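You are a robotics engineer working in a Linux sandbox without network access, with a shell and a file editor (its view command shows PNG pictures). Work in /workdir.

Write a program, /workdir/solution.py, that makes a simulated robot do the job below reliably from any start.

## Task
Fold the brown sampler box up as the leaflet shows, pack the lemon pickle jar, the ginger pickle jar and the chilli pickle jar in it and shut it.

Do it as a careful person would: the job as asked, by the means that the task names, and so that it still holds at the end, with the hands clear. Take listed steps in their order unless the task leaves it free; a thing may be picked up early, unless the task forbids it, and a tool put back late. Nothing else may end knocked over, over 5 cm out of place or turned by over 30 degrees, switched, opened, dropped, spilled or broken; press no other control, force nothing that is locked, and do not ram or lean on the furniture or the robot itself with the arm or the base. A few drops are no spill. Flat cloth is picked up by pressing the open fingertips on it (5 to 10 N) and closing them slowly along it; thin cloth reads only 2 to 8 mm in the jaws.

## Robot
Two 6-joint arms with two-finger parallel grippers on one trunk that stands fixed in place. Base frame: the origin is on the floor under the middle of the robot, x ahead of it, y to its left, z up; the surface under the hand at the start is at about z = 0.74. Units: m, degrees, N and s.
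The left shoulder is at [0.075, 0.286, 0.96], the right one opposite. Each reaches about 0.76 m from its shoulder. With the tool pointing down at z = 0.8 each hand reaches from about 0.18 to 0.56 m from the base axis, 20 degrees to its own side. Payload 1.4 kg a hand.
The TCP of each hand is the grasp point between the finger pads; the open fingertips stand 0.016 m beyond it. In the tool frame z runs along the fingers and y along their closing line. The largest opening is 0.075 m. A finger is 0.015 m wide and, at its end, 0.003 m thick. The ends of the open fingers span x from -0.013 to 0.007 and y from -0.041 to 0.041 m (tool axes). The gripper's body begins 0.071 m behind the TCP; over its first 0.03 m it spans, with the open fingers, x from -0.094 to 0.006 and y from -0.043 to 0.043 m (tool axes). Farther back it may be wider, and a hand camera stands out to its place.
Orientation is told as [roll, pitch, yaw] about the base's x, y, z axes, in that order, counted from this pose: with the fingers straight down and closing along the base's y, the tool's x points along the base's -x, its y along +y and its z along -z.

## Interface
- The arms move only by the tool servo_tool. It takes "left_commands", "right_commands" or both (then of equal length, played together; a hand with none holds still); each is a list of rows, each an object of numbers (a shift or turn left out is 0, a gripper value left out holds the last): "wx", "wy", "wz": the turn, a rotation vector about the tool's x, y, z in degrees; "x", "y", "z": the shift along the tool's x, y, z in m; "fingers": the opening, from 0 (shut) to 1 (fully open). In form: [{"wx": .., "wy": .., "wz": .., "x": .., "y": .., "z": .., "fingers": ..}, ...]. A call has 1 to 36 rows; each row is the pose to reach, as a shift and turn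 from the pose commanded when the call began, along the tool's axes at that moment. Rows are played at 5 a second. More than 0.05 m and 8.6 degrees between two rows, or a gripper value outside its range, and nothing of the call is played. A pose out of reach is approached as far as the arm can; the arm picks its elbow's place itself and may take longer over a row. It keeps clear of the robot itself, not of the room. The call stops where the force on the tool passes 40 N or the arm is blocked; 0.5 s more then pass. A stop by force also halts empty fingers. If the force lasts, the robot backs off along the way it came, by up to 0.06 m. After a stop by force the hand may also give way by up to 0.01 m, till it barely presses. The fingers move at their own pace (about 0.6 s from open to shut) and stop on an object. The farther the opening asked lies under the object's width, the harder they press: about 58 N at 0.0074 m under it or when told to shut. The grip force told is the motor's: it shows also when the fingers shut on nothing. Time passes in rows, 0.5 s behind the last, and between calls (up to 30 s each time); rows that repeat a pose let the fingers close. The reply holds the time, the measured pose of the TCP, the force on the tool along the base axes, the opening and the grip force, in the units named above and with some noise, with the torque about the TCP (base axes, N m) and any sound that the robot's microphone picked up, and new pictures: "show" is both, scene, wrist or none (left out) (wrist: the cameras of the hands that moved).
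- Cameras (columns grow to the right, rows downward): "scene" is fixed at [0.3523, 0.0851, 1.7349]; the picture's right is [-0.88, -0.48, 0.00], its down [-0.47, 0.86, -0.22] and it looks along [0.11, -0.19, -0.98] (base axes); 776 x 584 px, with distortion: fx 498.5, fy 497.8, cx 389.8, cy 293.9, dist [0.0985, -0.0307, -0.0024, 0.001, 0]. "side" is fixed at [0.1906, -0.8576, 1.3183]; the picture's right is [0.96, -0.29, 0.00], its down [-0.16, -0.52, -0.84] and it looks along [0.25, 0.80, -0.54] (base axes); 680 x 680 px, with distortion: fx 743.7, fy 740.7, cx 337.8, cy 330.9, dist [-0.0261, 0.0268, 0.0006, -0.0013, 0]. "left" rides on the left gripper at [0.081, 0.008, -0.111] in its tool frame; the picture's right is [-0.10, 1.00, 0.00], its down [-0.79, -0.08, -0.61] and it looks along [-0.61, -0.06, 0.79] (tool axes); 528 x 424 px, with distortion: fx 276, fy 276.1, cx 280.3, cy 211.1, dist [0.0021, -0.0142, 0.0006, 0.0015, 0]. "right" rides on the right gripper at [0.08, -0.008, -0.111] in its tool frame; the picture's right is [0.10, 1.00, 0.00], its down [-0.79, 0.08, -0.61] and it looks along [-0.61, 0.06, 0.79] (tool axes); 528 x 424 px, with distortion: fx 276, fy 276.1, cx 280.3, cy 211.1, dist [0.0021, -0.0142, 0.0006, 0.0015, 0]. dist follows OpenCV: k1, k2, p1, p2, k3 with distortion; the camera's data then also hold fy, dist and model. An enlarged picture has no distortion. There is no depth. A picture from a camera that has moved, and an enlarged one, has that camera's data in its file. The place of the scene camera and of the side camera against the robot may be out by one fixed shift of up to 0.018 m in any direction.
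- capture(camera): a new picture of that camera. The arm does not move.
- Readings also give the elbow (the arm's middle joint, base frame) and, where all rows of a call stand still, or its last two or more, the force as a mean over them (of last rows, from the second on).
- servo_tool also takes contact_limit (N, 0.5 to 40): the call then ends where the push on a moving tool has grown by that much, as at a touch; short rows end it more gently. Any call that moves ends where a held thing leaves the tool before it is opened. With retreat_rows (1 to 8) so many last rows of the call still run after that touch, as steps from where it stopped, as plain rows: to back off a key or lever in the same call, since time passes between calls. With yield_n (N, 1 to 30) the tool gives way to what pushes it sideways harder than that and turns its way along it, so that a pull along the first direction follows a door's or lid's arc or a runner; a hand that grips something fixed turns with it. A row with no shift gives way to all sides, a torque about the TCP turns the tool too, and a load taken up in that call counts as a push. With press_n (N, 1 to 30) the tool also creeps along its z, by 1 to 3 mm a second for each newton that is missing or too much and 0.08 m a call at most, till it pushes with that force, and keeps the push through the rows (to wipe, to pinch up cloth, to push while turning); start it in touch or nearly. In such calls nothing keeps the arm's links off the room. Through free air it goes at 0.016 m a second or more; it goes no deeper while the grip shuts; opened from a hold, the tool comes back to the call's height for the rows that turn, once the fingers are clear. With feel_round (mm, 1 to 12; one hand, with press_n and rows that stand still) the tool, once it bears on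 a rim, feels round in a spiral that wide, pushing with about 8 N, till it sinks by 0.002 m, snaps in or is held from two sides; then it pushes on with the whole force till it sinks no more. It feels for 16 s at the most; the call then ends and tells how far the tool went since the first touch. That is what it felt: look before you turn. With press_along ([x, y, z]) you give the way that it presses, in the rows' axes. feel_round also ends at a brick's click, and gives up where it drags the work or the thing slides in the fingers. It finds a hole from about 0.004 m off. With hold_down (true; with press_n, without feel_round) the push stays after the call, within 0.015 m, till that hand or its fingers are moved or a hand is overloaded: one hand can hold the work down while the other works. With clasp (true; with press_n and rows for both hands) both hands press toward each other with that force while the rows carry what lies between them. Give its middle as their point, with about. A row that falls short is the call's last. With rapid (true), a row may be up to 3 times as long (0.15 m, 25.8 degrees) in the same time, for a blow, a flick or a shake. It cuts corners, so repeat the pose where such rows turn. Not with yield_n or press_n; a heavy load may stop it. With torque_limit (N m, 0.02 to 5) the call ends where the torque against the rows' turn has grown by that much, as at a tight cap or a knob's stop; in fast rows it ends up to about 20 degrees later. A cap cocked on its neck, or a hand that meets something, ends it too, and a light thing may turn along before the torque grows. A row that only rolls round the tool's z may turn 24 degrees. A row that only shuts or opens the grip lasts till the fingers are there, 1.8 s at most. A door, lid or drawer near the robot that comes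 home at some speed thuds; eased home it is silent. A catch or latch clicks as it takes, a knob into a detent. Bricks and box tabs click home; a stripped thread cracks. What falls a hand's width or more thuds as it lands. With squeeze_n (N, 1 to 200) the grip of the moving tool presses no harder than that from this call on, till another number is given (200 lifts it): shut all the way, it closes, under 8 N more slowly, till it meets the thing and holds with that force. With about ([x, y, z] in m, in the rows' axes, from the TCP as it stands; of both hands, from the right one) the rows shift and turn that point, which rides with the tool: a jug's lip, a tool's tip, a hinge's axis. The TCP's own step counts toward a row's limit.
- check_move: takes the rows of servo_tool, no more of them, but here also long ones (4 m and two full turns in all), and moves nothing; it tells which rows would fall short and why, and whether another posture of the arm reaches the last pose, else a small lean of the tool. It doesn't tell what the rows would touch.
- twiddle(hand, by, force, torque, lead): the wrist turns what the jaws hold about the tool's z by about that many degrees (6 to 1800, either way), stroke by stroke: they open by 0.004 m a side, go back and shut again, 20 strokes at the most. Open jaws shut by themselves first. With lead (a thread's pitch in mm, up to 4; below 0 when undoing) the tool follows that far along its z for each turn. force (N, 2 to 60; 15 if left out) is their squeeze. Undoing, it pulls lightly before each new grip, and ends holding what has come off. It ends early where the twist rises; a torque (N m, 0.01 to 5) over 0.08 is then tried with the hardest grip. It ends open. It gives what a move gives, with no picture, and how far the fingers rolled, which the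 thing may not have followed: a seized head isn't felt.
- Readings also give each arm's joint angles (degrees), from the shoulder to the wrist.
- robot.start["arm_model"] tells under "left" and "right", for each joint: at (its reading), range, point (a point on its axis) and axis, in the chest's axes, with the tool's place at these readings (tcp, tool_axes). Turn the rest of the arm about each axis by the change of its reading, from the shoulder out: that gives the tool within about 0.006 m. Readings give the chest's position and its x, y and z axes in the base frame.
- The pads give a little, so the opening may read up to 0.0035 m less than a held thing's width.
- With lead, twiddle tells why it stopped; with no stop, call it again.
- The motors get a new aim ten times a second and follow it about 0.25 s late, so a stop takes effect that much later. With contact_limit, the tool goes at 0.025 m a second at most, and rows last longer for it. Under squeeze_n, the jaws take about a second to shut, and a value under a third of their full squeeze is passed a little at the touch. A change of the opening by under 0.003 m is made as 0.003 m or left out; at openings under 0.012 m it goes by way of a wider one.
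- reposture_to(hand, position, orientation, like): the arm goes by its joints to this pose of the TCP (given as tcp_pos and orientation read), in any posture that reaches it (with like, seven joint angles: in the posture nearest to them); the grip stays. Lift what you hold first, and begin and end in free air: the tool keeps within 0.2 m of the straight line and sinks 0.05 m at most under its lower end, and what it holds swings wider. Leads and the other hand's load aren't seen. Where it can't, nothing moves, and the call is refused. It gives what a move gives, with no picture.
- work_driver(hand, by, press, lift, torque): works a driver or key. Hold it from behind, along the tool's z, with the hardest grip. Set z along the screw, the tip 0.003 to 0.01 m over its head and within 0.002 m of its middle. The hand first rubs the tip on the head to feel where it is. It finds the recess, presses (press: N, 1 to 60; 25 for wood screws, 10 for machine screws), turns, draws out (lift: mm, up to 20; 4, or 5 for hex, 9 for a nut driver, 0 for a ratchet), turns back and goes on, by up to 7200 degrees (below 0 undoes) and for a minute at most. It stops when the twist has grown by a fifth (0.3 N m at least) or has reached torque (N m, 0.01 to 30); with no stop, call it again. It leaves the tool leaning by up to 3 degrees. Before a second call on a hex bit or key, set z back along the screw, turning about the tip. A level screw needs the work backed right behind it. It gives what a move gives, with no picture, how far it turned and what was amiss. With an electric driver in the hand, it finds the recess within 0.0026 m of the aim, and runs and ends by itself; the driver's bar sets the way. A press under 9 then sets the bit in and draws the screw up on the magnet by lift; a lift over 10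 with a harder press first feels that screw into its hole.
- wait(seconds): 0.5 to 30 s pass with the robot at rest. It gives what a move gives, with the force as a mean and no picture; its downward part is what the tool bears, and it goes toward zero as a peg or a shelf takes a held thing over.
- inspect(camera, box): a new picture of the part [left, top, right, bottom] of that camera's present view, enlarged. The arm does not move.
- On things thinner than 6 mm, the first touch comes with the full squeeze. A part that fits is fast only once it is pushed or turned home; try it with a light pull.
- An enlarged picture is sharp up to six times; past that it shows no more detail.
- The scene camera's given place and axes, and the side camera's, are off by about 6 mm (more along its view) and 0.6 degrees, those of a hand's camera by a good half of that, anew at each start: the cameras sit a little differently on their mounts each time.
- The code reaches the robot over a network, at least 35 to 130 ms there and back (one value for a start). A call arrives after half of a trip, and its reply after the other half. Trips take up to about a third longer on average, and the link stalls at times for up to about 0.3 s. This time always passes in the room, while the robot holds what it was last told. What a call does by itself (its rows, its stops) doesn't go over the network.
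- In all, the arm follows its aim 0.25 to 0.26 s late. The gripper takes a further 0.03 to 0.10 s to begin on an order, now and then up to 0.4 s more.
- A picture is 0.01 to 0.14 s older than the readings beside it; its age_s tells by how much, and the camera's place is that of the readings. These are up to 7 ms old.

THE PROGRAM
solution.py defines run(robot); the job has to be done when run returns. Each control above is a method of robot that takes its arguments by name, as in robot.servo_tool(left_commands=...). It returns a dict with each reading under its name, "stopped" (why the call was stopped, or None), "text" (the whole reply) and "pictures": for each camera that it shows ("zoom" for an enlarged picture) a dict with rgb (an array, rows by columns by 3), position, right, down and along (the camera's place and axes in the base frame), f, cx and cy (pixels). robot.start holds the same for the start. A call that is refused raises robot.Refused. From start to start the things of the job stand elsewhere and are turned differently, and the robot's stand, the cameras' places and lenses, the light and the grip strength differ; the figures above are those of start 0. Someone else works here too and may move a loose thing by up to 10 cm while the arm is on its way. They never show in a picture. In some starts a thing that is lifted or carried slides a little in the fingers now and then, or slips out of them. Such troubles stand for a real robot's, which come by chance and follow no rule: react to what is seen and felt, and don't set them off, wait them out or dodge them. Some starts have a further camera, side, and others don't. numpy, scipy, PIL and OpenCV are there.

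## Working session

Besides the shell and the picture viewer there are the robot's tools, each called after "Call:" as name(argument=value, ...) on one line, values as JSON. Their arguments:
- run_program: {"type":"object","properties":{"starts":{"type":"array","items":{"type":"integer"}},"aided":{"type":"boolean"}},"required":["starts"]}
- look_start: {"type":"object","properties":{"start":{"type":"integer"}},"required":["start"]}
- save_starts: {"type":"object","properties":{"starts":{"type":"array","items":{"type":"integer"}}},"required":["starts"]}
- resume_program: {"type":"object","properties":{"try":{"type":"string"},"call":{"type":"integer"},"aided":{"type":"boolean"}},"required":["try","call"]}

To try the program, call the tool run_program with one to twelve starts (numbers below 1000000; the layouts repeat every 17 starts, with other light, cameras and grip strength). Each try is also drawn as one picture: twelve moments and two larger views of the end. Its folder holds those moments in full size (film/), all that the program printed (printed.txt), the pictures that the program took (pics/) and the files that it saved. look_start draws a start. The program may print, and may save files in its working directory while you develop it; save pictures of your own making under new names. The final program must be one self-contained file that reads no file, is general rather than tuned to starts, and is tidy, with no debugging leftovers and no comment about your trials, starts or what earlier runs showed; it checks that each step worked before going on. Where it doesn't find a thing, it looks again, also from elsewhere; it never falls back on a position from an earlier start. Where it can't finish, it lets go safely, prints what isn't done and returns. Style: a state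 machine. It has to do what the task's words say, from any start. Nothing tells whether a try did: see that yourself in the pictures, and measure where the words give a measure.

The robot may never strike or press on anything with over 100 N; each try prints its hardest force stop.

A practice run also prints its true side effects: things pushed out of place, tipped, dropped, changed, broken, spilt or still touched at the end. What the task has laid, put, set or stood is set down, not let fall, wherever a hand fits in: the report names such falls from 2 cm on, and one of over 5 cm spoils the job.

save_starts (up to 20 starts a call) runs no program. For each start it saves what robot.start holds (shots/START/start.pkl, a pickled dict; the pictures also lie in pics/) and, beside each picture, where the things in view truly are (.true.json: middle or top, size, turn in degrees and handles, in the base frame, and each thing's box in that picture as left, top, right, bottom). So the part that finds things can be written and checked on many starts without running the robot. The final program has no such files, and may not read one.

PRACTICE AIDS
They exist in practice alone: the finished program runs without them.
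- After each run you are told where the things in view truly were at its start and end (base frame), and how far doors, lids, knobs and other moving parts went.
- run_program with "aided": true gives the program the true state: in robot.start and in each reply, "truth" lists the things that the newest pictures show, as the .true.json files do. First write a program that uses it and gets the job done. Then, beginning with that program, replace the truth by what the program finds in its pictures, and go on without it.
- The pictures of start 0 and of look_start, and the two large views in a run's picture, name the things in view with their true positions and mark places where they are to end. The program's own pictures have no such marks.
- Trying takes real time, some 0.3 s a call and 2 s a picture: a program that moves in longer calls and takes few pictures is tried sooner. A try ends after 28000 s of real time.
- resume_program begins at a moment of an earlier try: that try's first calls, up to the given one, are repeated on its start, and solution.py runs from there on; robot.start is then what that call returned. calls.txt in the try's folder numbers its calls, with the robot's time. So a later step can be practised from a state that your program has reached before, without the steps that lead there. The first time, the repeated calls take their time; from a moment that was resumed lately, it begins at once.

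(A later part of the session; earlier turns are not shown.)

```bash
cd /workdir && cat src/m4_hands.py
```

```text
# ---------------------------------------------------------------- moves and looks that all steps share

REST = {'left': Aim(np.array([0.27, 0.27, 0.95]), facing(0)), 'right': Aim(np.array([0.27, -0.42, 0.95]), facing(0))}

# Grips on a jar, each reaching farther than the last: the hand's pitch, and how far the fingertips pass the jar's middle.
GRIPS = ((22, 3), (30, 5), (38, 7), (45, 8), (50, 8), (55, 8), (59, 7), (62, 5), (62, 1), (62, -3))

# How a jar is moved: by which hand, in which grip, and how far the hand is swung round at the jar and at its new place.
Move = collections.namedtuple('Move', 'hand grip swing place last_swing')


def raised(aim, millimetres, opening=None):
    return Aim(aim.tip + UP * millimetres / 1000, aim.R, aim.opening if opening is None else opening)


def withdrawn(aim, millimetres, opening=None):
    return Aim(aim.tip - aim.R[:, 2] * millimetres / 1000, aim.R, aim.opening if opening is None else opening)


class Hands:
    """What the two hands can do with the box, and what they know of it."""

    def __init__(self, robot):
        self.tracker = Tracker()
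        self.rig = Rig(robot, self.tracker)
        self.arms = self.rig.arms
        self.found, self.done, self.pinching, self.failures = set(), set(), set(), collections.Counter()
        self.depth, self.pinch_radius, self.tipped = 0.70, 20, None

    def go(self, hand, aims, **options):
        self.rig.move({hand: aims}, **options)

    def planner(self, hand, opening, without=None, load=0):
        return Planner(self.rig, hand, [self.tracker.jar(jar) for jar in LIDS if jar in self.found - {without}], self.depth, opening, load)

    def travel(self, hand, goal):
        """Goes to an aim by a way that keeps clear of everything."""
        arm = self.arms[hand]
        q, margin, _ = arm.solve(goal)
        require(margin > 0, 'a pose is out of reach')
        opening = arm.width if goal.opening is None else goal.opening
        postures, cut = self.planner(hand, max(opening, arm.width)).route(q)
        require(cut < 0.15, f'the {hand} hand finds no free way')
        aims = [arm.true_pose(q, *arm.chain.forward(q)[:2])._replace(opening=goal.opening) for q in postures[:-1]]
        self.go(hand, aims + [goal], squeeze_n=200)

    def resting(self, hand):
        return np.linalg.norm(self.arms[hand].pose.tip - REST[hand].tip) < 0.04

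    def rest(self, hand):
        if not self.resting(hand):
            self.travel(hand, REST[hand])

    def rest_both(self):
        for hand in HANDS:
            self.rest(hand)

    def view(self, camera):
        return self.rig.view(camera, self.tracker.box.point((-60, 0, 30)))

    def search(self, headings):
        """Finds the box anew in the fixed camera's picture."""
        view, tracker = self.rig.view('scene'), self.tracker
        before, found = tracker.state, []
        for place in spot_box(view.picture, tracker.eye(view), tracker.surface(), tracker.box.origin, headings):
            tracker.put(*place, 10)
            found.append(self.explain([view], 0))
            tracker.state = before
        state = max(found, key=lambda fit: fit[0])[2]
        require(state, 'the box is not to be seen')
        tracker.state = state

    def explain(self, views, slide, guesses=({},), spread=0):
        """The best fit to these views, if the box has slid by about this much: score, support and state."""
        tracker, before, best = self.tracker, self.tracker.state, (0, 0, None)
        for guess in guesses:
            tracker.loosen(slide)
            for crease, angle in guess.items():
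                tracker.expect(crease, angle, spread)
            fits = [fit for view in views if (fit := tracker.observe(view))]
            score = sum(fit['score'] for fit in fits)
            if score > best[0]:
                best = score, min(fit['quality'] for fit in fits), tracker.state
            tracker.state = before
        return best

    def locate(self, *cameras, guesses=({},), spread=9):
        """Looks at the box with these cameras, and searches for it if they do not show it where it was.
        Of several guesses at the angles of its creases, the one that leads to the best fit is taken."""
        views = [self.view(camera) for camera in cameras]
        score, quality, state = self.explain(views, 0, guesses, spread)
        if quality < 0.66:
            slid = self.explain(views, 15, guesses, spread)
            if slid[0] > 1.3 * score + 0.5 and slid[1] > 0.6:
                state = slid[2]
        if state is None:
            if 'scene' not in cameras:
                return self.locate('scene', *cameras, guesses=guesses, spread=spread)
            self.search(self.tracker.heading + np.arange(-40, 41, 5))
            state = self.explain(views, 0, guesses, spread)[2]
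        self.tracker.state = state or self.tracker.state
        if 'scene' in cameras and self.slope() < 85:
            self.notice_moved_jars(views[cameras.index('scene')])

    def slope(self):
        return self.tracker.angle('back') + self.tracker.angle('lid')

    def measure(self, crease, angles, *cameras):
        """The angle of a crease that has been worked and should now be near one of these angles."""
        self.locate(*cameras, guesses=[{crease: angle} for angle in angles])
        return self.tracker.angle(crease)

    def approach(self, hand, goal, *cameras):
        """Goes to goal() and looks, until that place holds still."""
        for _ in range(3):
            aim = goal()
            self.travel(hand, aim)
            self.locate(*cameras, hand)
            if np.linalg.norm(goal().tip - aim.tip) < 0.015:
                return
        raise Trouble('the box does not stay where it was seen')

    def pinch(self, hand, aim, thinnest, thickest, what):
        self.go(hand, [aim._replace(opening=0)] * 4, squeeze_n=200)
        if self.arms[hand].grip < 30:
            self.go(hand, [Aim(opening=0)])
        require(thinnest < self.arms[hand].width < thickest, f'{what} is not in the jaws')

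    def hold_down(self, hand, u, v, pitch):
        """Pins the blank to the table with the shut fingertips."""
        def aim():
            tip = self.tracker.box.point((u, v, 3))
            return Aim(tip, facing(self.arms[hand].radial(tip), pitch), 0)

        self.approach(hand, lambda: raised(aim(), 60))
        self.go(hand, [raised(aim(), z) for z in (25, 12, 6, 2)] + [aim()._replace(force=-UP * n) for n in (6, 12, 18)])

    def lift_off(self, hand):
        self.go(hand, [raised(self.arms[hand].pose, z) for z in (10, 70)])

    def side(self, s, u=0):
        return self.tracker.box.crease((u, s * 81.5, HALF), (0, s, 0), (-1, 0, 0))

    def front(self, v=0):
        return self.tracker.box.crease((86.5, v, HALF), (1, 0, 0), ALONG)

    def on_far_wall(self, angle, opening, radius=20, force=None):
        return self.side(-1, -42).astride(angle, opening, radius, 24, force)

    def press_far_wall(self, angle, newtons):
        """Keeps the pinched far wall at an angle and the tray pressed on the table."""
        self.go('right', [self.on_far_wall(angle, 0, self.pinch_radius, -UP * newtons)], pace=0.3)
        self.tracker.expect('far wall', angle, 2)

    def on_roll(self, v, z, opening, pitch):
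        return self.front(v).jaws((-3.5, 0, z - HALF), 90, opening, pitch)

    def take_far_wall(self):
        if 'right' not in self.pinching:
            self.approach('right', lambda: self.on_far_wall(self.tracker.angle('far wall'), 40, 90))
            aim = self.on_far_wall(self.tracker.angle('far wall'), 40)
            self.go('right', [aim])
            self.pinch('right', aim, 1, 4.5, 'the far wall')
            self.pinching.add('right')
            self.pinch_radius = np.linalg.norm(self.side(-1).local(self.arms['right'].pose.tip)[::2])

    def take_front_wall(self):
        if 'left' not in self.pinching:
            self.approach('left', lambda: self.on_roll(10, 85, 40, 35))
            self.go('left', [self.on_roll(10, 12, 40, 35)])
            self.pinch('left', self.on_roll(10, 12, 0, 35), 7.5, 12, 'the front wall')
            self.pinching.add('left')

    def let_go(self, hand):
        """Opens the jaws off the wall that they pinch and draws them back."""
        if hand in self.pinching:
            pose = self.arms[hand].pose._replace(opening=28)
            self.go(hand, [pose] * 3 + [withdrawn(pose, 25), raised(withdrawn(pose, 25), 50)], squeeze_n=200)
            self.pinching.discard(hand)
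            self.tracker.loosen(2)

    def grip_on_box(self, hand):
        """A function that gives the hand's aim for a frame of the box that it holds."""
        box, grip = self.tracker.box, self.arms[hand].pose
        return lambda to: Aim(to.point(box.local(grip.tip)), to.axes @ box.axes.T @ grip.R)

    def way_to(self, place):
        return np.linspace((*self.tracker.box.origin[:2], self.tracker.heading), place, 7)

    def swept(self, *places):
        """The points of the table that the box passes over on its way to these places, with room to fold and to hold it."""
        u, v, _ = self.tracker.outline.cloud.T
        needed = self.tracker.outline.cloud[(u < 135) & (np.abs(v) < 105) | ('front wall' not in self.done)]
        return cKDTree(np.vstack([lying(*at).point(needed)[:, :2] for place in places for at in self.way_to(place)]))

    def carry(self, hand, place):
        """Slides the box, which the hand has pinched, to another place."""
        require(not self.jars_near(self.swept(place), 0.02), 'a jar stands in the way')
        aim_for, places = self.grip_on_box(hand), self.way_to(place)
        if np.abs((places[-1] - places[0]) / (0.005, 0.005, 2)).max() > 1:
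            aims = [raised(aim_for(lying(*at)), 2) for at in places]
            self.go(hand, aims + [raised(aims[-1], -2)], pace=0.5)
            self.tracker.put(*place, 4)
            self.locate('scene', hand)

    # ---- jars

    def jars_near(self, points, distance):
        return [jar for jar in LIDS if jar not in self.done and points.query(self.tracker.jar(jar)[:2])[0] < distance]

    def notice_moved_jars(self, view):
        for jar in self.found - self.done:
            seen = spot_lid(view.picture, self.tracker.eye(view), jar)
            if seen and seen[1] > 0.7 and np.linalg.norm((seen[0] - self.tracker.jar(jar))[:2]) > 0.025:
                self.tracker.put_jar(jar, seen[0], 10)

    def see_jars(self, camera):
        view = self.rig.view(camera)
        self.tracker.observe(view)
        seen = {jar for jar in LIDS if self.tracker.sight(view, jar)}
        self.found |= seen
        return seen

    def look_out(self, hand, place):
        """Brings the hand's camera to where it has this place in view, and tells the jars that it sees."""
        arm = self.arms[hand]
        azimuth, distance = arm.radial(place), np.linalg.norm((place - arm.chain.points[0])[:2])
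        tip = place + UP * 0.11 - rot(UP, azimuth)[:, 0] * max(distance - 0.57, 0.01)
        self.travel(hand, Aim(tip, facing(azimuth, np.clip((distance - 0.38) * 160, 10, 30)), 75))
        return self.see_jars(hand)

    def find_jars(self, wanted):
        missing = set(wanted) - self.see_jars('scene')
        for hand, x, y in (('left', 0.55, 0.1), ('right', 0.58, -0.08), ('left', 0.42, -0.05), ('right', 0.4, -0.3)):
            if missing:
                missing -= self.look_out(hand, np.array([x, y, TABLE]))
                self.rest(hand)
        require(not missing, 'not to be seen: the jar of ' + ' and '.join(sorted(missing)))
        self.depth = max([self.depth] + [self.tracker.jar(jar)[:2].sum() + 0.035 for jar in wanted])

    def jar_aim(self, hand, place, grip, swing, opening=68):
        """The fingertips astride a jar; the flatter the hand, the higher, so that its camera clears the table."""
        (c, s), azimuth = cs(grip[0]), self.arms[hand].radial(place) + swing
        height = np.clip(23 + 90 * s - 138 * c, 11, 34)
        return Aim(place + rot(UP, azimuth) @ (grip[1], 0, height) / 1000, facing(azimuth, grip[0]), opening)

    def grasps(self, jar):
        """Ways to take a jar, the best first: merit, hand, grip and swing."""
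        place, options = self.tracker.jar(jar), []
        for hand in HANDS:
            planner = self.planner(hand, 68, jar)
            for (rank, grip), swing in itertools.product(enumerate(GRIPS), (0, 25, -25)):
                aim = self.jar_aim(hand, place, grip, swing)
                room = planner.rate([self.above(aim), aim], ignore=('table', 'arm'))
                if room > -5:
                    options.append((min(room, 12) - 2.2 * rank - 0.1 * abs(swing) + 3 * (hand == 'left'), hand, grip, swing))
        return sorted(options, reverse=True)

    @staticmethod
    def above(aim):
        return raised(withdrawn(aim, 30), 55 - 30 * -aim.R[2, 2])

    def plan_move(self, jar, targets):
        """The best way to bring a jar to one of the targets (places, with the hand's azimuth there or None)."""
        for _, hand, grip, swing in self.grasps(jar):
            planner = self.planner(hand, 56, jar)
            for place, azimuth in targets:
                if np.linalg.norm((place - self.arms[hand].chain.points[0])[:2]) < 0.51 + grip[0] / 250:
                    for to in (0, 25, -25) if azimuth is None else (azimuth - self.arms[hand].radial(place),):
                        aim = self.jar_aim(hand, place, grip, to)
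                        if planner.rate([aim, raised(aim, 66)], ignore=('table', 'wall', 'arm')) > 0:
                            return Move(hand, grip, swing, place, to)
        return None

    def look_at_jar(self, hand, jar):
        """Looks at a jar with the hand that is to move it; tells whether it stands where it was seen before."""
        place = self.tracker.jar(jar)
        self.rest(HANDS[1 - HANDS.index(hand)])
        require(jar in self.look_out(hand, place), f'the {jar} jar is not where it was seen')
        return np.linalg.norm(self.tracker.jar(jar) - place) < 0.02

    def pick(self, jar, move):
        """Grips a jar as planned; tells whether it did, which it does not if the jar turns out to stand elsewhere."""
        hand = move.hand
        if not self.look_at_jar(hand, jar):
            return False
        place = self.tracker.jar(jar)
        self.travel(hand, self.above(self.jar_aim(hand, place, move.grip, move.swing, 75)))
        self.see_jars(hand)
        if np.linalg.norm(self.tracker.jar(jar) - place) > 0.015:
            return False
        aim = self.jar_aim(hand, self.tracker.jar(jar), move.grip, move.swing)
        self.go(hand, [self.above(aim), withdrawn(aim, 15), aim], pace=0.5)
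        self.pinch(hand, aim, 38, 47, f'the {jar} jar')
        return True

    def set_down(self, jar, move):
        """Carries a gripped jar upright, no higher than it must, and stands it at the planned place."""
        def between(k, height):
            swing = move.swing + (move.last_swing - move.swing) * k
            return raised(self.jar_aim(hand, begin + (move.place - begin) * k, move.grip, swing, 0), height)

        hand, begin, shares = move.hand, self.tracker.jar(jar), np.linspace(0, 1, 12)
        planner = self.planner(hand, 46, jar, 0.024)
        height = next((h for h in (18, 52) if planner.rate([between(k, h) for k in shares], ignore=('table', 'wall')) > 6), 66)
        self.go(hand, [between(k, height) for k in shares[[0, 3, 5, 8, 11]]] + [between(1, z) for z in (12, 5, 1, -1, -1)], pace=0.6, holding=True)
        require(self.arms[hand].width > 38, f'the {jar} jar slipped out of the jaws')
        self.tracker.put_jar(jar, move.place, 4)
        aim = between(1, 0)._replace(opening=54)
        self.go(hand, [aim] * 3 + [raised(aim, 25), raised(withdrawn(aim, 15), 70)])

    def nudging(self, hand, jar, beyond, pushed):
        """The shut fingers on their side, at arm's length, with their straight edge against a jar that they have pushed this far."""
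        shoulder, place, side = self.arms[hand].chain.points[0], self.tracker.jar(jar), 1 if hand == 'right' else -1
        distance = np.linalg.norm((place - shoulder)[:2])
        heading = self.arms[hand].radial(place) + side * (pushed - 28) / 1000 / distance / RAD
        tip = np.r_[shoulder[:2], TABLE + 0.021] + rot(UP, heading)[:, 0] * (distance + beyond / 1000)
        return Aim(tip, frame(facing(heading, 68)[:, 2], rot(UP, heading)[:, 1] * side), 0)

    def nudge_jar(self, jar):
        """Pushes a jar that is too far off for a grip sideways, towards the other arm."""
        ways = []
        for hand, beyond, far in itertools.product(HANDS, (14, 11, 8, 5, 2, -1), (75, 50)):
            room = self.planner(hand, 0, jar).rate([self.nudging(hand, jar, beyond, pushed) for pushed in (-16, 25, far)], ignore=('table', 'arm'))
            if room > 0:
                ways.append((min(room, 15) / 2 + beyond + far / 10, hand, beyond, far))
        require(ways, f'the {jar} jar is out of reach')
        _, hand, beyond, far = max(ways)
        if self.look_at_jar(hand, jar):
            aims = [self.nudging(hand, jar, beyond, pushed) for pushed in [-16] + steps(-16, far, 6) + [far - 14]]
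            self.travel(hand, raised(aims[0], 45))
            self.go(hand, [raised(aims[0], 15)] + aims + [raised(aims[-1], 45)], pace=0.5)
            self.tracker.put_jar(jar, aims[-2].tip + aims[-2].R[:, 0] * 0.028, 15)
            self.rest(hand)

    def shift_jar(self, jar, keep_clear):
        """Stands a jar at the nearest free place within easy reach that keeps clear of these points."""
        if not self.grasps(jar):
            return self.nudge_jar(jar)
        begin, others = self.tracker.jar(jar), [self.tracker.jar(other) for other in LIDS if other != jar]
        spots = [np.array([(a + b) / 2, (a - b) / 2, TABLE]) for a in np.arange(self.depth, 0.5, -0.02) for b in np.arange(0.33, 0.68, 0.02)]
        spots = [spot for spot in spots if keep_clear.query(spot[:2])[0] > 0.038 and np.linalg.norm(spot - others, axis=1).min() > 0.052
                 and min(np.linalg.norm((spot - arm.chain.points[0])[:2]) for arm in self.arms.values()) < 0.645]
        spots.sort(key=lambda spot: np.linalg.norm(spot - begin) + 8 * max(0.075 - np.linalg.norm(spot - others, axis=1).min(), 0))
        move = self.plan_move(jar, [(spot, None) for spot in spots[:30]])
        require(move, f'there is no way to move the {jar} jar')
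        if self.pick(jar, move):
            self.set_down(jar, move)
            self.see_jars(move.hand)
```

```bash
cd /workdir && cat src/m3_rig.py
```

```text
# ---------------------------------------------------------------- where things are

class Trouble(Exception):
    """A step did not work."""


def require(condition, problem):
    if not condition:
        raise Trouble(problem)


def error_modes(chain, q):
    """How the fingertips' true pose departs from the read one, per standard deviation of each cause."""
    tip, R, points, axes = chain.forward(q)
    J = chain.jacobian(q)[2] * RAD
    shift, swing = np.vstack([np.eye(3), np.zeros((3, 3))]) / 1000, np.vstack([np.zeros((3, 3)), np.eye(3)]) * RAD
    load = np.cross(axes, tip - R[:, 2] * 0.12 - points)[:, 2] * 9.81
    base = swing - np.vstack([skew(tip - points[0]), np.zeros((3, 3))]) * RAD
    return np.hstack([shift * 6.3, base * 0.65, J[:, 3:] * 1.9, shift @ frame(axes[5], axes[4]), swing @ R * 0.3,
                      J * load * [0.06, 0.06, 0.06, 0.8, 0.8, 0.8], shift * 1.5, swing * 0.35])


class Tracker:
    """A Kalman filter over the box's pose and creases, the errors of the arms and the fixed camera, and the jars."""
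    SOURCE = {'scene': slice(20, 26), 'left': slice(26, 53), 'right': slice(53, 80)}
    JAR = {jar: 80 + 2 * i for i, jar in enumerate(LIDS)}

    def __init__(self):
        self.x = np.zeros(86)
        self.x[:3] = 0.4, -0.1, TABLE
        self.P = np.diag(np.r_[0.02, 0.02, 0.001, 0.002, 0.002, 0.06, np.full(14, 0.005), np.ones(66)] ** 2)
        self.posture = dict.fromkeys(HANDS, np.zeros(6))
        self.outline, self.locked = Outline(), set()

    @staticmethod
    def placed(x):
        return Frame(x[:3], turn([x[3], x[4], 0]) @ turn([0, 0, x[5]]))

    @property
    def state(self):
        return self.x.copy(), self.P.copy()

    @state.setter
    def state(self, state):
        self.x, self.P = state[0].copy(), state[1].copy()

    @property
    def box(self):
        return self.placed(self.x.copy())

    @box.setter
    def box(self, box):
        self.x[:3], self.x[3:5] = box.origin, rotvec(box.axes @ rot(UP, -self.heading))[:2]

    @property
    def heading(self):
        return self.x[5] / RAD

    def angle(self, name):
        return self.x[5 + NAMES.index(name)] / RAD

    def panel(self, name, box=None, **creases):
        """The frame in which a panel has its coordinates of the flat blank; the box may be given another frame or other angles."""
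        angles, box = [creases.get(crease, self.angle(crease)) * RAD for crease in NAMES[1:]], box or self.box
        R, t = (part[NAMES.index(name)] for part in unfold(angles))
        return Frame(box.point(t), box.axes @ R)

    def surface(self):
        return self.outline.surface(self.x[6:20])

    def reset(self, i, value, spread):
        self.P[i], self.P[:, i] = 0, 0
        self.x[i], self.P[i, i] = value, spread ** 2

    def expect(self, name, angle, spread):
        self.reset(5 + NAMES.index(name), angle * RAD, spread * RAD)

    def put(self, x, y, heading, spread):
        for i, value, scale in ((0, x, 0.001), (1, y, 0.001), (5, heading * RAD, 0.25 * RAD)):
            self.reset(i, value, spread * scale)

    def loosen(self, spread, **creases):
        """Allows for the box having slid by about this many millimetres, and for creases having moved, unless they are locked."""
        self.P[[0, 1, 5], [0, 1, 5]] += (spread * np.array([0.001, 0.001, 0.25 * RAD])) ** 2
        for name in creases.keys() - self.locked:
            self.P[5 + NAMES.index(name), 5 + NAMES.index(name)] += (creases[name] * RAD) ** 2

    def lock(self, name, angle):
        self.expect(name, angle, 0.3)
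        self.locked.add(name)

    def kept(self, hand, q):
        """The share of the arm's local error at the last look that still holds in this posture."""
        return math.exp(-np.sum((q - self.posture[hand]) ** 2))

    def error(self, hand, chain, q):
        return error_modes(chain, q) @ (self.x[self.SOURCE[hand]] * np.r_[np.ones(21), np.full(6, self.kept(hand, q))])

    def arrive(self, hand, q):
        local, kept = np.arange(self.SOURCE[hand].stop - 6, self.SOURCE[hand].stop), 0.9 * self.kept(hand, q)
        self.x[local] *= kept
        self.P[local] *= kept
        self.P[:, local] *= kept
        self.P[local, local] += 1 - kept ** 2
        self.posture[hand] = q

    def observe(self, view):
        """Updates the state from a view, if the box's edges are found in it; gives the fit or None."""
        self.loosen(0, **{name: 1 for name in NAMES[1:] if abs(self.angle(name)) > 6})
        M = np.zeros((26, len(self.x)))
        M[:20, :20], M[20:, self.SOURCE[view.camera]] = np.eye(20), view.modes

        def place(y):
            box, eye = self.placed(y), view.eye(y[20:])
            return y[6:20], eye.axes.T @ box.axes, eye.local(box.origin) / 1000

        y, S = M @ self.x, M @ self.P @ M.T
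        fit = fit_outline(view.picture, y, S, box_outline(self.outline, place), card_edges)
        if fit is None or fit['weight'].sum() < 3:
            return None
        fit['score'] = (fit['support'] - 0.4) @ fit['weight']
        fit['weight'] *= np.where(fit['tags'][:, 1], 0.25, 1)
        fit['quality'] = np.average(fit['support'], weights=fit['weight'])
        if fit['quality'] < 0.5:
            return None
        gain = np.linalg.solve(S + np.eye(26) * 1e-13, M @ self.P).T
        self.x = self.x + gain @ (fit['x'] - y)
        self.P = self.P + gain @ (fit['P'] - S) @ gain.T
        self.P = (self.P + self.P.T) / 2
        return fit

    def jar(self, jar):
        return np.r_[self.x[self.JAR[jar]:][:2], TABLE]

    def put_jar(self, jar, place, spread):
        for k in (0, 1):
            self.reset(self.JAR[jar] + k, place[k], spread / 1000)

    def sight(self, view, jar):
        """Updates the state from where a view shows a jar's lid; tells whether it does."""
        found = spot_lid(view.picture, self.eye(view), jar)
        if found is None:
            return False
        seen, i = self.eye(view).local(found[0]), self.JAR[jar]

        def miss(x):
            X = view.eye(view.modes @ x[self.SOURCE[view.camera]]).local((x[i], x[i + 1], LID_HEIGHT))
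            return X[:2] * seen[2] / X[2] - seen[:2]

        for moved in (np.linalg.norm(found[0][:2] - self.x[i:i + 2]) > 0.15, True):
            if moved:
                self.put_jar(jar, found[0], 100)
            error = miss(self.x)
            H = np.array([miss(self.x + d) - error for d in np.eye(len(self.x)) * 1e-5]).T / 1e-5
            S = H @ self.P @ H.T + np.eye(2) * (1.2 + 25 * max(0.88 - found[1], 0)) ** 2
            if error @ np.linalg.solve(S, error) < 14:
                break
        gain = np.linalg.solve(S, H @ self.P).T
        self.x, self.P = self.x - gain @ error, self.P - gain @ S @ gain.T
        return True

    def eye(self, view):
        return view.eye(view.modes @ self.x[self.SOURCE[view.camera]])


class View(collections.namedtuple('View', 'camera picture carrier mount modes')):
    """A picture with the read pose of what carries its camera, the mount on that, and the modes of its error."""

    def eye(self, error):
        R = turn(error[3:]) @ self.carrier.axes
        return Frame(self.carrier.origin + error[:3] + R @ self.mount[0], R @ self.mount[1])


# ---------------------------------------------------------------- the robot

CHEST = np.array([[-0.1, -0.43, 0.80], [0.15, 0.43, 0.89]])


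def hand_balls(opening):
    """Balls that cover a hand, in the tool's axes from between the fingertips: x, y, z and radius."""
    finger = [(x, y + opening / 2, z, r) for x, y, z, r in (
        (2, 2, -5, 5), (-9, 2, -5, 5), (1, 4, -16, 6), (-17, 3, -16, 6), (0, 6, -29, 8), (-28, 4, -29, 7),
        (-3, 9, -45, 11), (-40, 5, -44, 9), (-6, 12, -65, 15), (-56, 6, -61, 11), (-74, 6, -77, 12))]
    finger += [(-15, 26, -100, 24), (-72, 22, -100, 22)]
    middle = [(-35, 0, -110, 28), (0, 0, -135, 36), (0, 0, -175, 45), (50, 0, -140, 12), (90, 0, -138, 20)]
    return np.array(finger + [(x, -y, z, r) for x, y, z, r in finger] + middle) / 1000


class Arm:
    """One arm: its kinematics, its camera's mount, its last readings and the pose last commanded."""
    STIFFNESS = np.array([250, 400, 350, 11, 12, 10.0])

    def __init__(self, name, start, tracker):
        self.name, self.tracker = name, tracker
        self.chain = Chain(start['arm_model'][name], np.array(start['chest position']))
        self.read(start)
        self.command, self.opening = self.reading, self.width
        picture, (tip, R) = Picture(start['pictures'][name]), self.reading
        self.nominal = R.T @ (picture.position - tip), R.T @ picture.axes
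        self.mount = fit_mount(picture, *self.nominal)

    def read(self, reply):
        def value(key):
            return np.array(reply[f'{self.name}_{key}'])
        R = Rotation.from_euler('xyz', value('orientation'), degrees=True).as_matrix() @ DOWN
        self.reading = value('tcp_pos') + R[:, 2] * TIP, R
        self.q = value('joint angles')[Chain.JOINTS] * RAD
        self.width, self.grip, self.force = float(value('width')) * 1000, float(value('grip_force')), value('ft_force')

    @property
    def pose(self):
        """Where the fingertips truly are."""
        return self.true_pose(self.q, *self.reading)

    def true_pose(self, q, tip, R):
        error = self.tracker.error(self.name, self.chain, q)
        return Aim(tip + error[:3], turn(error[3:]) @ R)

    def radial(self, point):
        return bearing(point - self.chain.points[0])

    def solve(self, aim, q=None):
        """Posture and margin to the limits for an aim, and the pose to command so that the soft joints give its force."""
        q = self.chain.inverse(aim.tip, aim.R, q)[0]
        error = self.tracker.error(self.name, self.chain, q)
        tip, R = aim.tip - error[:3], turn(-error[3:]) @ aim.R
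        q, margin = self.chain.inverse(tip, R, q)
        if aim.force is not None:
            free_tip, free_R, J = self.chain.jacobian(q)
            lever = np.zeros(3) if aim.at is None else aim.at - aim.tip
            bent = q + J.T @ np.r_[aim.force, np.cross(lever, aim.force)] / self.STIFFNESS
            bent_tip, bent_R = self.chain.forward(bent)[:2]
            tip, R, margin = tip + bent_tip - free_tip, bent_R @ free_R.T @ R, min(margin, self.chain.margin(bent))
        return q, margin, (tip, R)

    def solve_leaning(self, aim, q):
        """The same, but with the fingers pointed a little outward if the pose is just out of reach."""
        for lean in (0, 3, 6, 9, 13, 0):
            found = self.solve(aim._replace(R=rot(rot(UP, self.radial(aim.tip))[:, 1], -lean) @ aim.R), q)
            if found[1] > -1:
                break
        return found

    def balls(self, Q, opening, errors=None):
        """Centres and radii of balls that cover the hand and the arm, for a stack of postures with these errors of pose."""
        errors = self.errors(Q) if errors is None else errors
        tip, R, points, _ = self.chain.forward(Q)
        hand, k = hand_balls(opening), np.linspace(0, 1, 5)[:, None]
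        offsets = hand[:, :3] @ R.transpose(0, 2, 1)
        links = [points[:, None, a] * (1 - k) + points[:, None, a + 1] * k for a in (2, 3)]
        centres = np.concatenate([(tip + errors[:, :3])[:, None] + offsets + np.cross(errors[:, None, 3:], offsets)] + links, 1)
        return centres, np.r_[hand[:, 3], np.full(5, 0.05), np.full(5, 0.045)]

    def errors(self, Q):
        return np.array([self.tracker.error(self.name, self.chain, q) for q in Q])


class Rig:
    """Moves the arms through aims and takes pictures."""

    def __init__(self, robot, tracker):
        self.robot, self.tracker, self.heard = robot, tracker, ''
        self.arms = {name: Arm(name, robot.start, tracker) for name in HANDS}
        self.scene = {key: value for key, value in robot.start['pictures']['scene'].items() if key != 'rgb'}
        self.scene_size = robot.start['pictures']['scene']['rgb'].shape[1::-1]

    def rows(self, ways, pace):
        """Evenly spaced commands for each hand, with the hands' aims kept in step."""
        rows = {name: [] for name in ways}
        last = {name: (self.arms[name].command, self.arms[name].q) for name in ways}
        for i in range(max(map(len, ways.values()))):
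            legs = {}
            for name, aims in ways.items():
                aim, (begin, q) = aims[min(i, len(aims) - 1)], last[name]
                if aim.tip is not None:
                    q, margin, end = self.arms[name].solve_leaning(aim, q)
                    require(margin > -3, 'a pose is out of reach')
                    last[name] = end, q
                end = last[name][0]
                legs[name] = begin, end[0] - begin[0], rotvec(begin[1].T @ end[1]), aim.opening
            n = math.ceil(max(max(np.linalg.norm(d) / 0.04, np.linalg.norm(w) / (8.4 * RAD), 0.01) for _, d, w, _ in legs.values()) / pace)
            for name, ((tip, R), d, w, opening) in legs.items():
                rows[name] += [(tip + d * k / n, R @ turn(w * k / n), opening) for k in range(1, n + 1)]
        return rows

    def move(self, ways, pace=1.0, holding=False, **options):
        """Plays the aims of one hand or both. Unless a hand is holding a jar, card that leaves the jaws ends nothing."""
        rows = self.rows(ways, pace)
        while any(rows.values()):
            commands = {}
            for name, poses in rows.items():
                tip0, R0 = self.arms[name].command
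                commands[name + '_commands'] = [
                    dict(zip(('x', 'y', 'z', 'wx', 'wy', 'wz'), np.r_[R0.T @ (tip - tip0 - (R - R0)[:, 2] * TIP), rotvec(R0.T @ R) / RAD].tolist()),
                         **({} if opening is None else {'fingers': float(np.clip(opening / 75, 0, 1))}))
                    for tip, R, opening in poses[:36]]
            reply = self.take(self.call('servo_tool', **commands, **options))
            row = re.search(r'stopped in row (\d+)', reply['text'])
            missed = any(float(far) > 0.008 or float(askew) > 4 for far, askew in re.findall(r'short by ([\d.]+) m and ([\d.]+)', reply['text']))
            done, short = int(row.group(1)) if row else 36, reply['stopped'] or missed
            for name, poses in rows.items():
                arm, played = self.arms[name], poses[:done]
                arm.command = arm.reading if short or 'now the measured one' in reply['text'] else played[-1][:2]
                arm.opening = next((row[2] for row in reversed(played) if row[2] is not None), arm.opening)
            if short:
                require('held thing left' in reply['text'] and not holding, reply['stopped'] or 'a pose is out of reach')
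                rows = {name: self.bridge(self.arms[name].command, poses[min(done, len(poses) - 1):]) for name, poses in rows.items()}
            else:
                rows = {name: poses[36:] for name, poses in rows.items()}

    @staticmethod
    def bridge(begin, poses):
        """The remaining commands, led into from where a stop left the hand."""
        (tip, R), (end_tip, end_R, opening) = begin, poses[0]
        return [(tip + (end_tip - tip) * k, R @ turn(rotvec(R.T @ end_R) * k), opening) for k in (1 / 3, 2 / 3)] + poses

    def call(self, control, **arguments):
        try:
            reply = getattr(self.robot, control)(**arguments)
        except self.robot.Refused as refusal:
            raise Trouble(str(refusal)) from refusal
        self.heard += reply['text']
        return reply

    def take(self, reply):
        for arm in self.arms.values():
            arm.read(reply)
        return reply

    def wait(self, seconds):
        self.take(self.call('wait', seconds=seconds))

    def view(self, camera, centre=None, half=0.3):
        """A new view, with the robot masked out; the fixed camera's may be enlarged round a point."""
        if centre is None or camera in HANDS:
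            reply = self.call('capture', camera=camera)
        else:
            X = np.array([self.scene[key] for key in ('right', 'down', 'along')]) @ (centre - self.scene['position'])
            uv, reach = X[:2] / X[2] * self.scene['f'] + [self.scene['cx'], self.scene['cy']], half * self.scene['f'] / X[2]
            window = np.r_[np.maximum(uv - reach, 0), np.minimum(uv + reach, self.scene_size)].astype(int).tolist()
            reply = self.call('inspect', camera=camera, box=window)
        picture = Picture(reply['pictures'].get('zoom') or reply['pictures'][camera])
        if camera in HANDS:
            arm = self.arms[camera]
            if arm.width > 74 and arm.mount[2] < 0.9:
                arm.mount = max(arm.mount, fit_mount(picture, *arm.nominal), key=lambda mount: mount[2])
            self.tracker.arrive(camera, arm.q)
            R = picture.axes @ arm.nominal[1].T
            view = View(camera, picture, Frame(picture.position - R @ arm.nominal[0], R), arm.mount, error_modes(arm.chain, arm.q))
            for piece in hand_pieces(arm.width):
                picture.hide((piece - arm.mount[0]) @ arm.mount[1], 1)
        else:
            view = View(camera, picture, Frame(picture.position, picture.axes), (np.zeros(3), np.eye(3)),
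                        np.diag([0.008] * 3 + [0.6 * RAD] * 3))
        eye = self.tracker.eye(view)
        picture.hide(eye.local(np.array(list(itertools.product(*CHEST.T)))) / 1000, 3)
        for name, arm in self.arms.items():
            if name != camera:
                centres, radii = arm.balls(arm.q[None], arm.width)
                picture.hide_balls(eye.local(centres[0]) / 1000, radii + 0.012)
        return view


class Planner:
    """Finds ways for an arm that keep clear of the room, the box, the jars and the other arm."""

    def __init__(self, rig, hand, jars, depth, opening, load=0):
        self.depth = depth
        self.arm, self.opening, self.load, self.jars = rig.arms[hand], opening, load, np.reshape(list(jars), (-1, 3))
        other = rig.arms[HANDS[1 - HANDS.index(hand)]]
        centres, radii = other.balls(other.q[None], other.width)
        self.other = centres[0, radii > 0.0105], radii[radii > 0.0105] + 0.012
        self.card = cKDTree(rig.tracker.box.point(rig.tracker.surface()))

    def gaps(self, Q, errors=None):
        """For each posture, the least gap to each kind of obstacle."""
        C, r = self.arm.balls(Q, self.opening, errors)
        if self.load:
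            C, r = np.concatenate([C, C[:, [0, 13]].mean(1)[:, None]], 1), np.r_[r, self.load]
        x, y, z = C.transpose(2, 0, 1)
        jar = np.hypot(np.maximum(np.linalg.norm(C[..., None, :2] - self.jars[:, :2], axis=-1) - 0.022, 0),
                       np.maximum(z - TABLE - 0.04, 0)[..., None]).min(2, initial=1)
        gaps = dict(table=z - TABLE, wall=(self.depth + 0.07 - x - y) * 0.71, jar=jar,
                    leaflet=np.maximum((0.71 + z - TABLE - x + y) * 0.58, (x + y - 0.6) * 0.71),
                    chest=np.linalg.norm(C - np.clip(C, *CHEST), axis=-1) - 0.25 * r,
                    card=np.minimum(self.card.query(C, distance_upper_bound=0.09)[0], 0.09) - HALF / 1000,
                    arm=(np.linalg.norm(C[:, :, None] - self.other[0], axis=-1) - self.other[1]).min(2))
        return {kind: (gap - r).min(1) for kind, gap in gaps.items()}

    def rate(self, aims, ignore=()):
        """The least gap in millimetres along these aims, or less than any gap where one is out of reach."""
        Q, q = [], None
        for aim in aims:
            q, margin, _ = self.arm.solve(aim, q)
            if margin < 1 or q[2] < 12 * RAD:
                return -1000
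            Q.append(q)
        return min(gap.min() for kind, gap in self.gaps(np.array(Q)).items() if kind not in ignore) * 1000

    def route(self, goal):
        """Postures from the present one to the goal, and how badly they cut into the wanted gaps."""
        chain, rng = self.arm.chain, np.random.default_rng(0)
        ends = np.array([self.arm.q, goal])
        end_tips, end_gaps, end_errors = chain.forward(ends)[0], self.gaps(ends), self.arm.errors(ends)

        def dense(vias, degrees):
            knots = [ends[0], *vias, ends[1]]
            return np.vstack([np.linspace(a, b, int(np.abs(b - a).max() / (degrees * RAD)) + 2)[1:] for a, b in zip(knots, knots[1:])])

        def cost(vias):
            Q = dense(vias, 2.5)
            travelled = np.linalg.norm(chain.forward(Q)[0][:, None] - end_tips, axis=2)
            short = sum(np.maximum(np.minimum(0.03, (end_gaps[kind] + 0.25 * travelled).min(1)) - 0.003 - gap, 0).sum()
                        for kind, gap in self.gaps(Q, np.linspace(*end_errors, len(Q))).items())
            return short * 3000 + len(Q), short

        low, high = np.maximum(chain.limits[:, 0] + 0.05, [-3, -3, 0.3, -3, 0.25, -3]), chain.limits[:, 1] - [0.05, 0.05, 0.1, 0.05, 0.25, 0.05]
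        vias, best = [], cost([])
        for k in range(500 if best[1] > 0 else 0):
            fresh = k < 100 or not len(vias)
            around = np.linspace(*ends, 5)[1:4] if fresh else vias
            trial = around + rng.normal(size=(3, 6)) * (0.08 if fresh else rng.choice([0.03, 0.12]))
            trial = np.clip(trial + rng.normal(size=6) * (0.35 if fresh else 0.04), low, high)
            if (result := cost(trial)) < best:
                vias, best = trial, result
            if k > 160 and best[1] < 0.001:
                break
        return dense(vias, 6), best[1]
```

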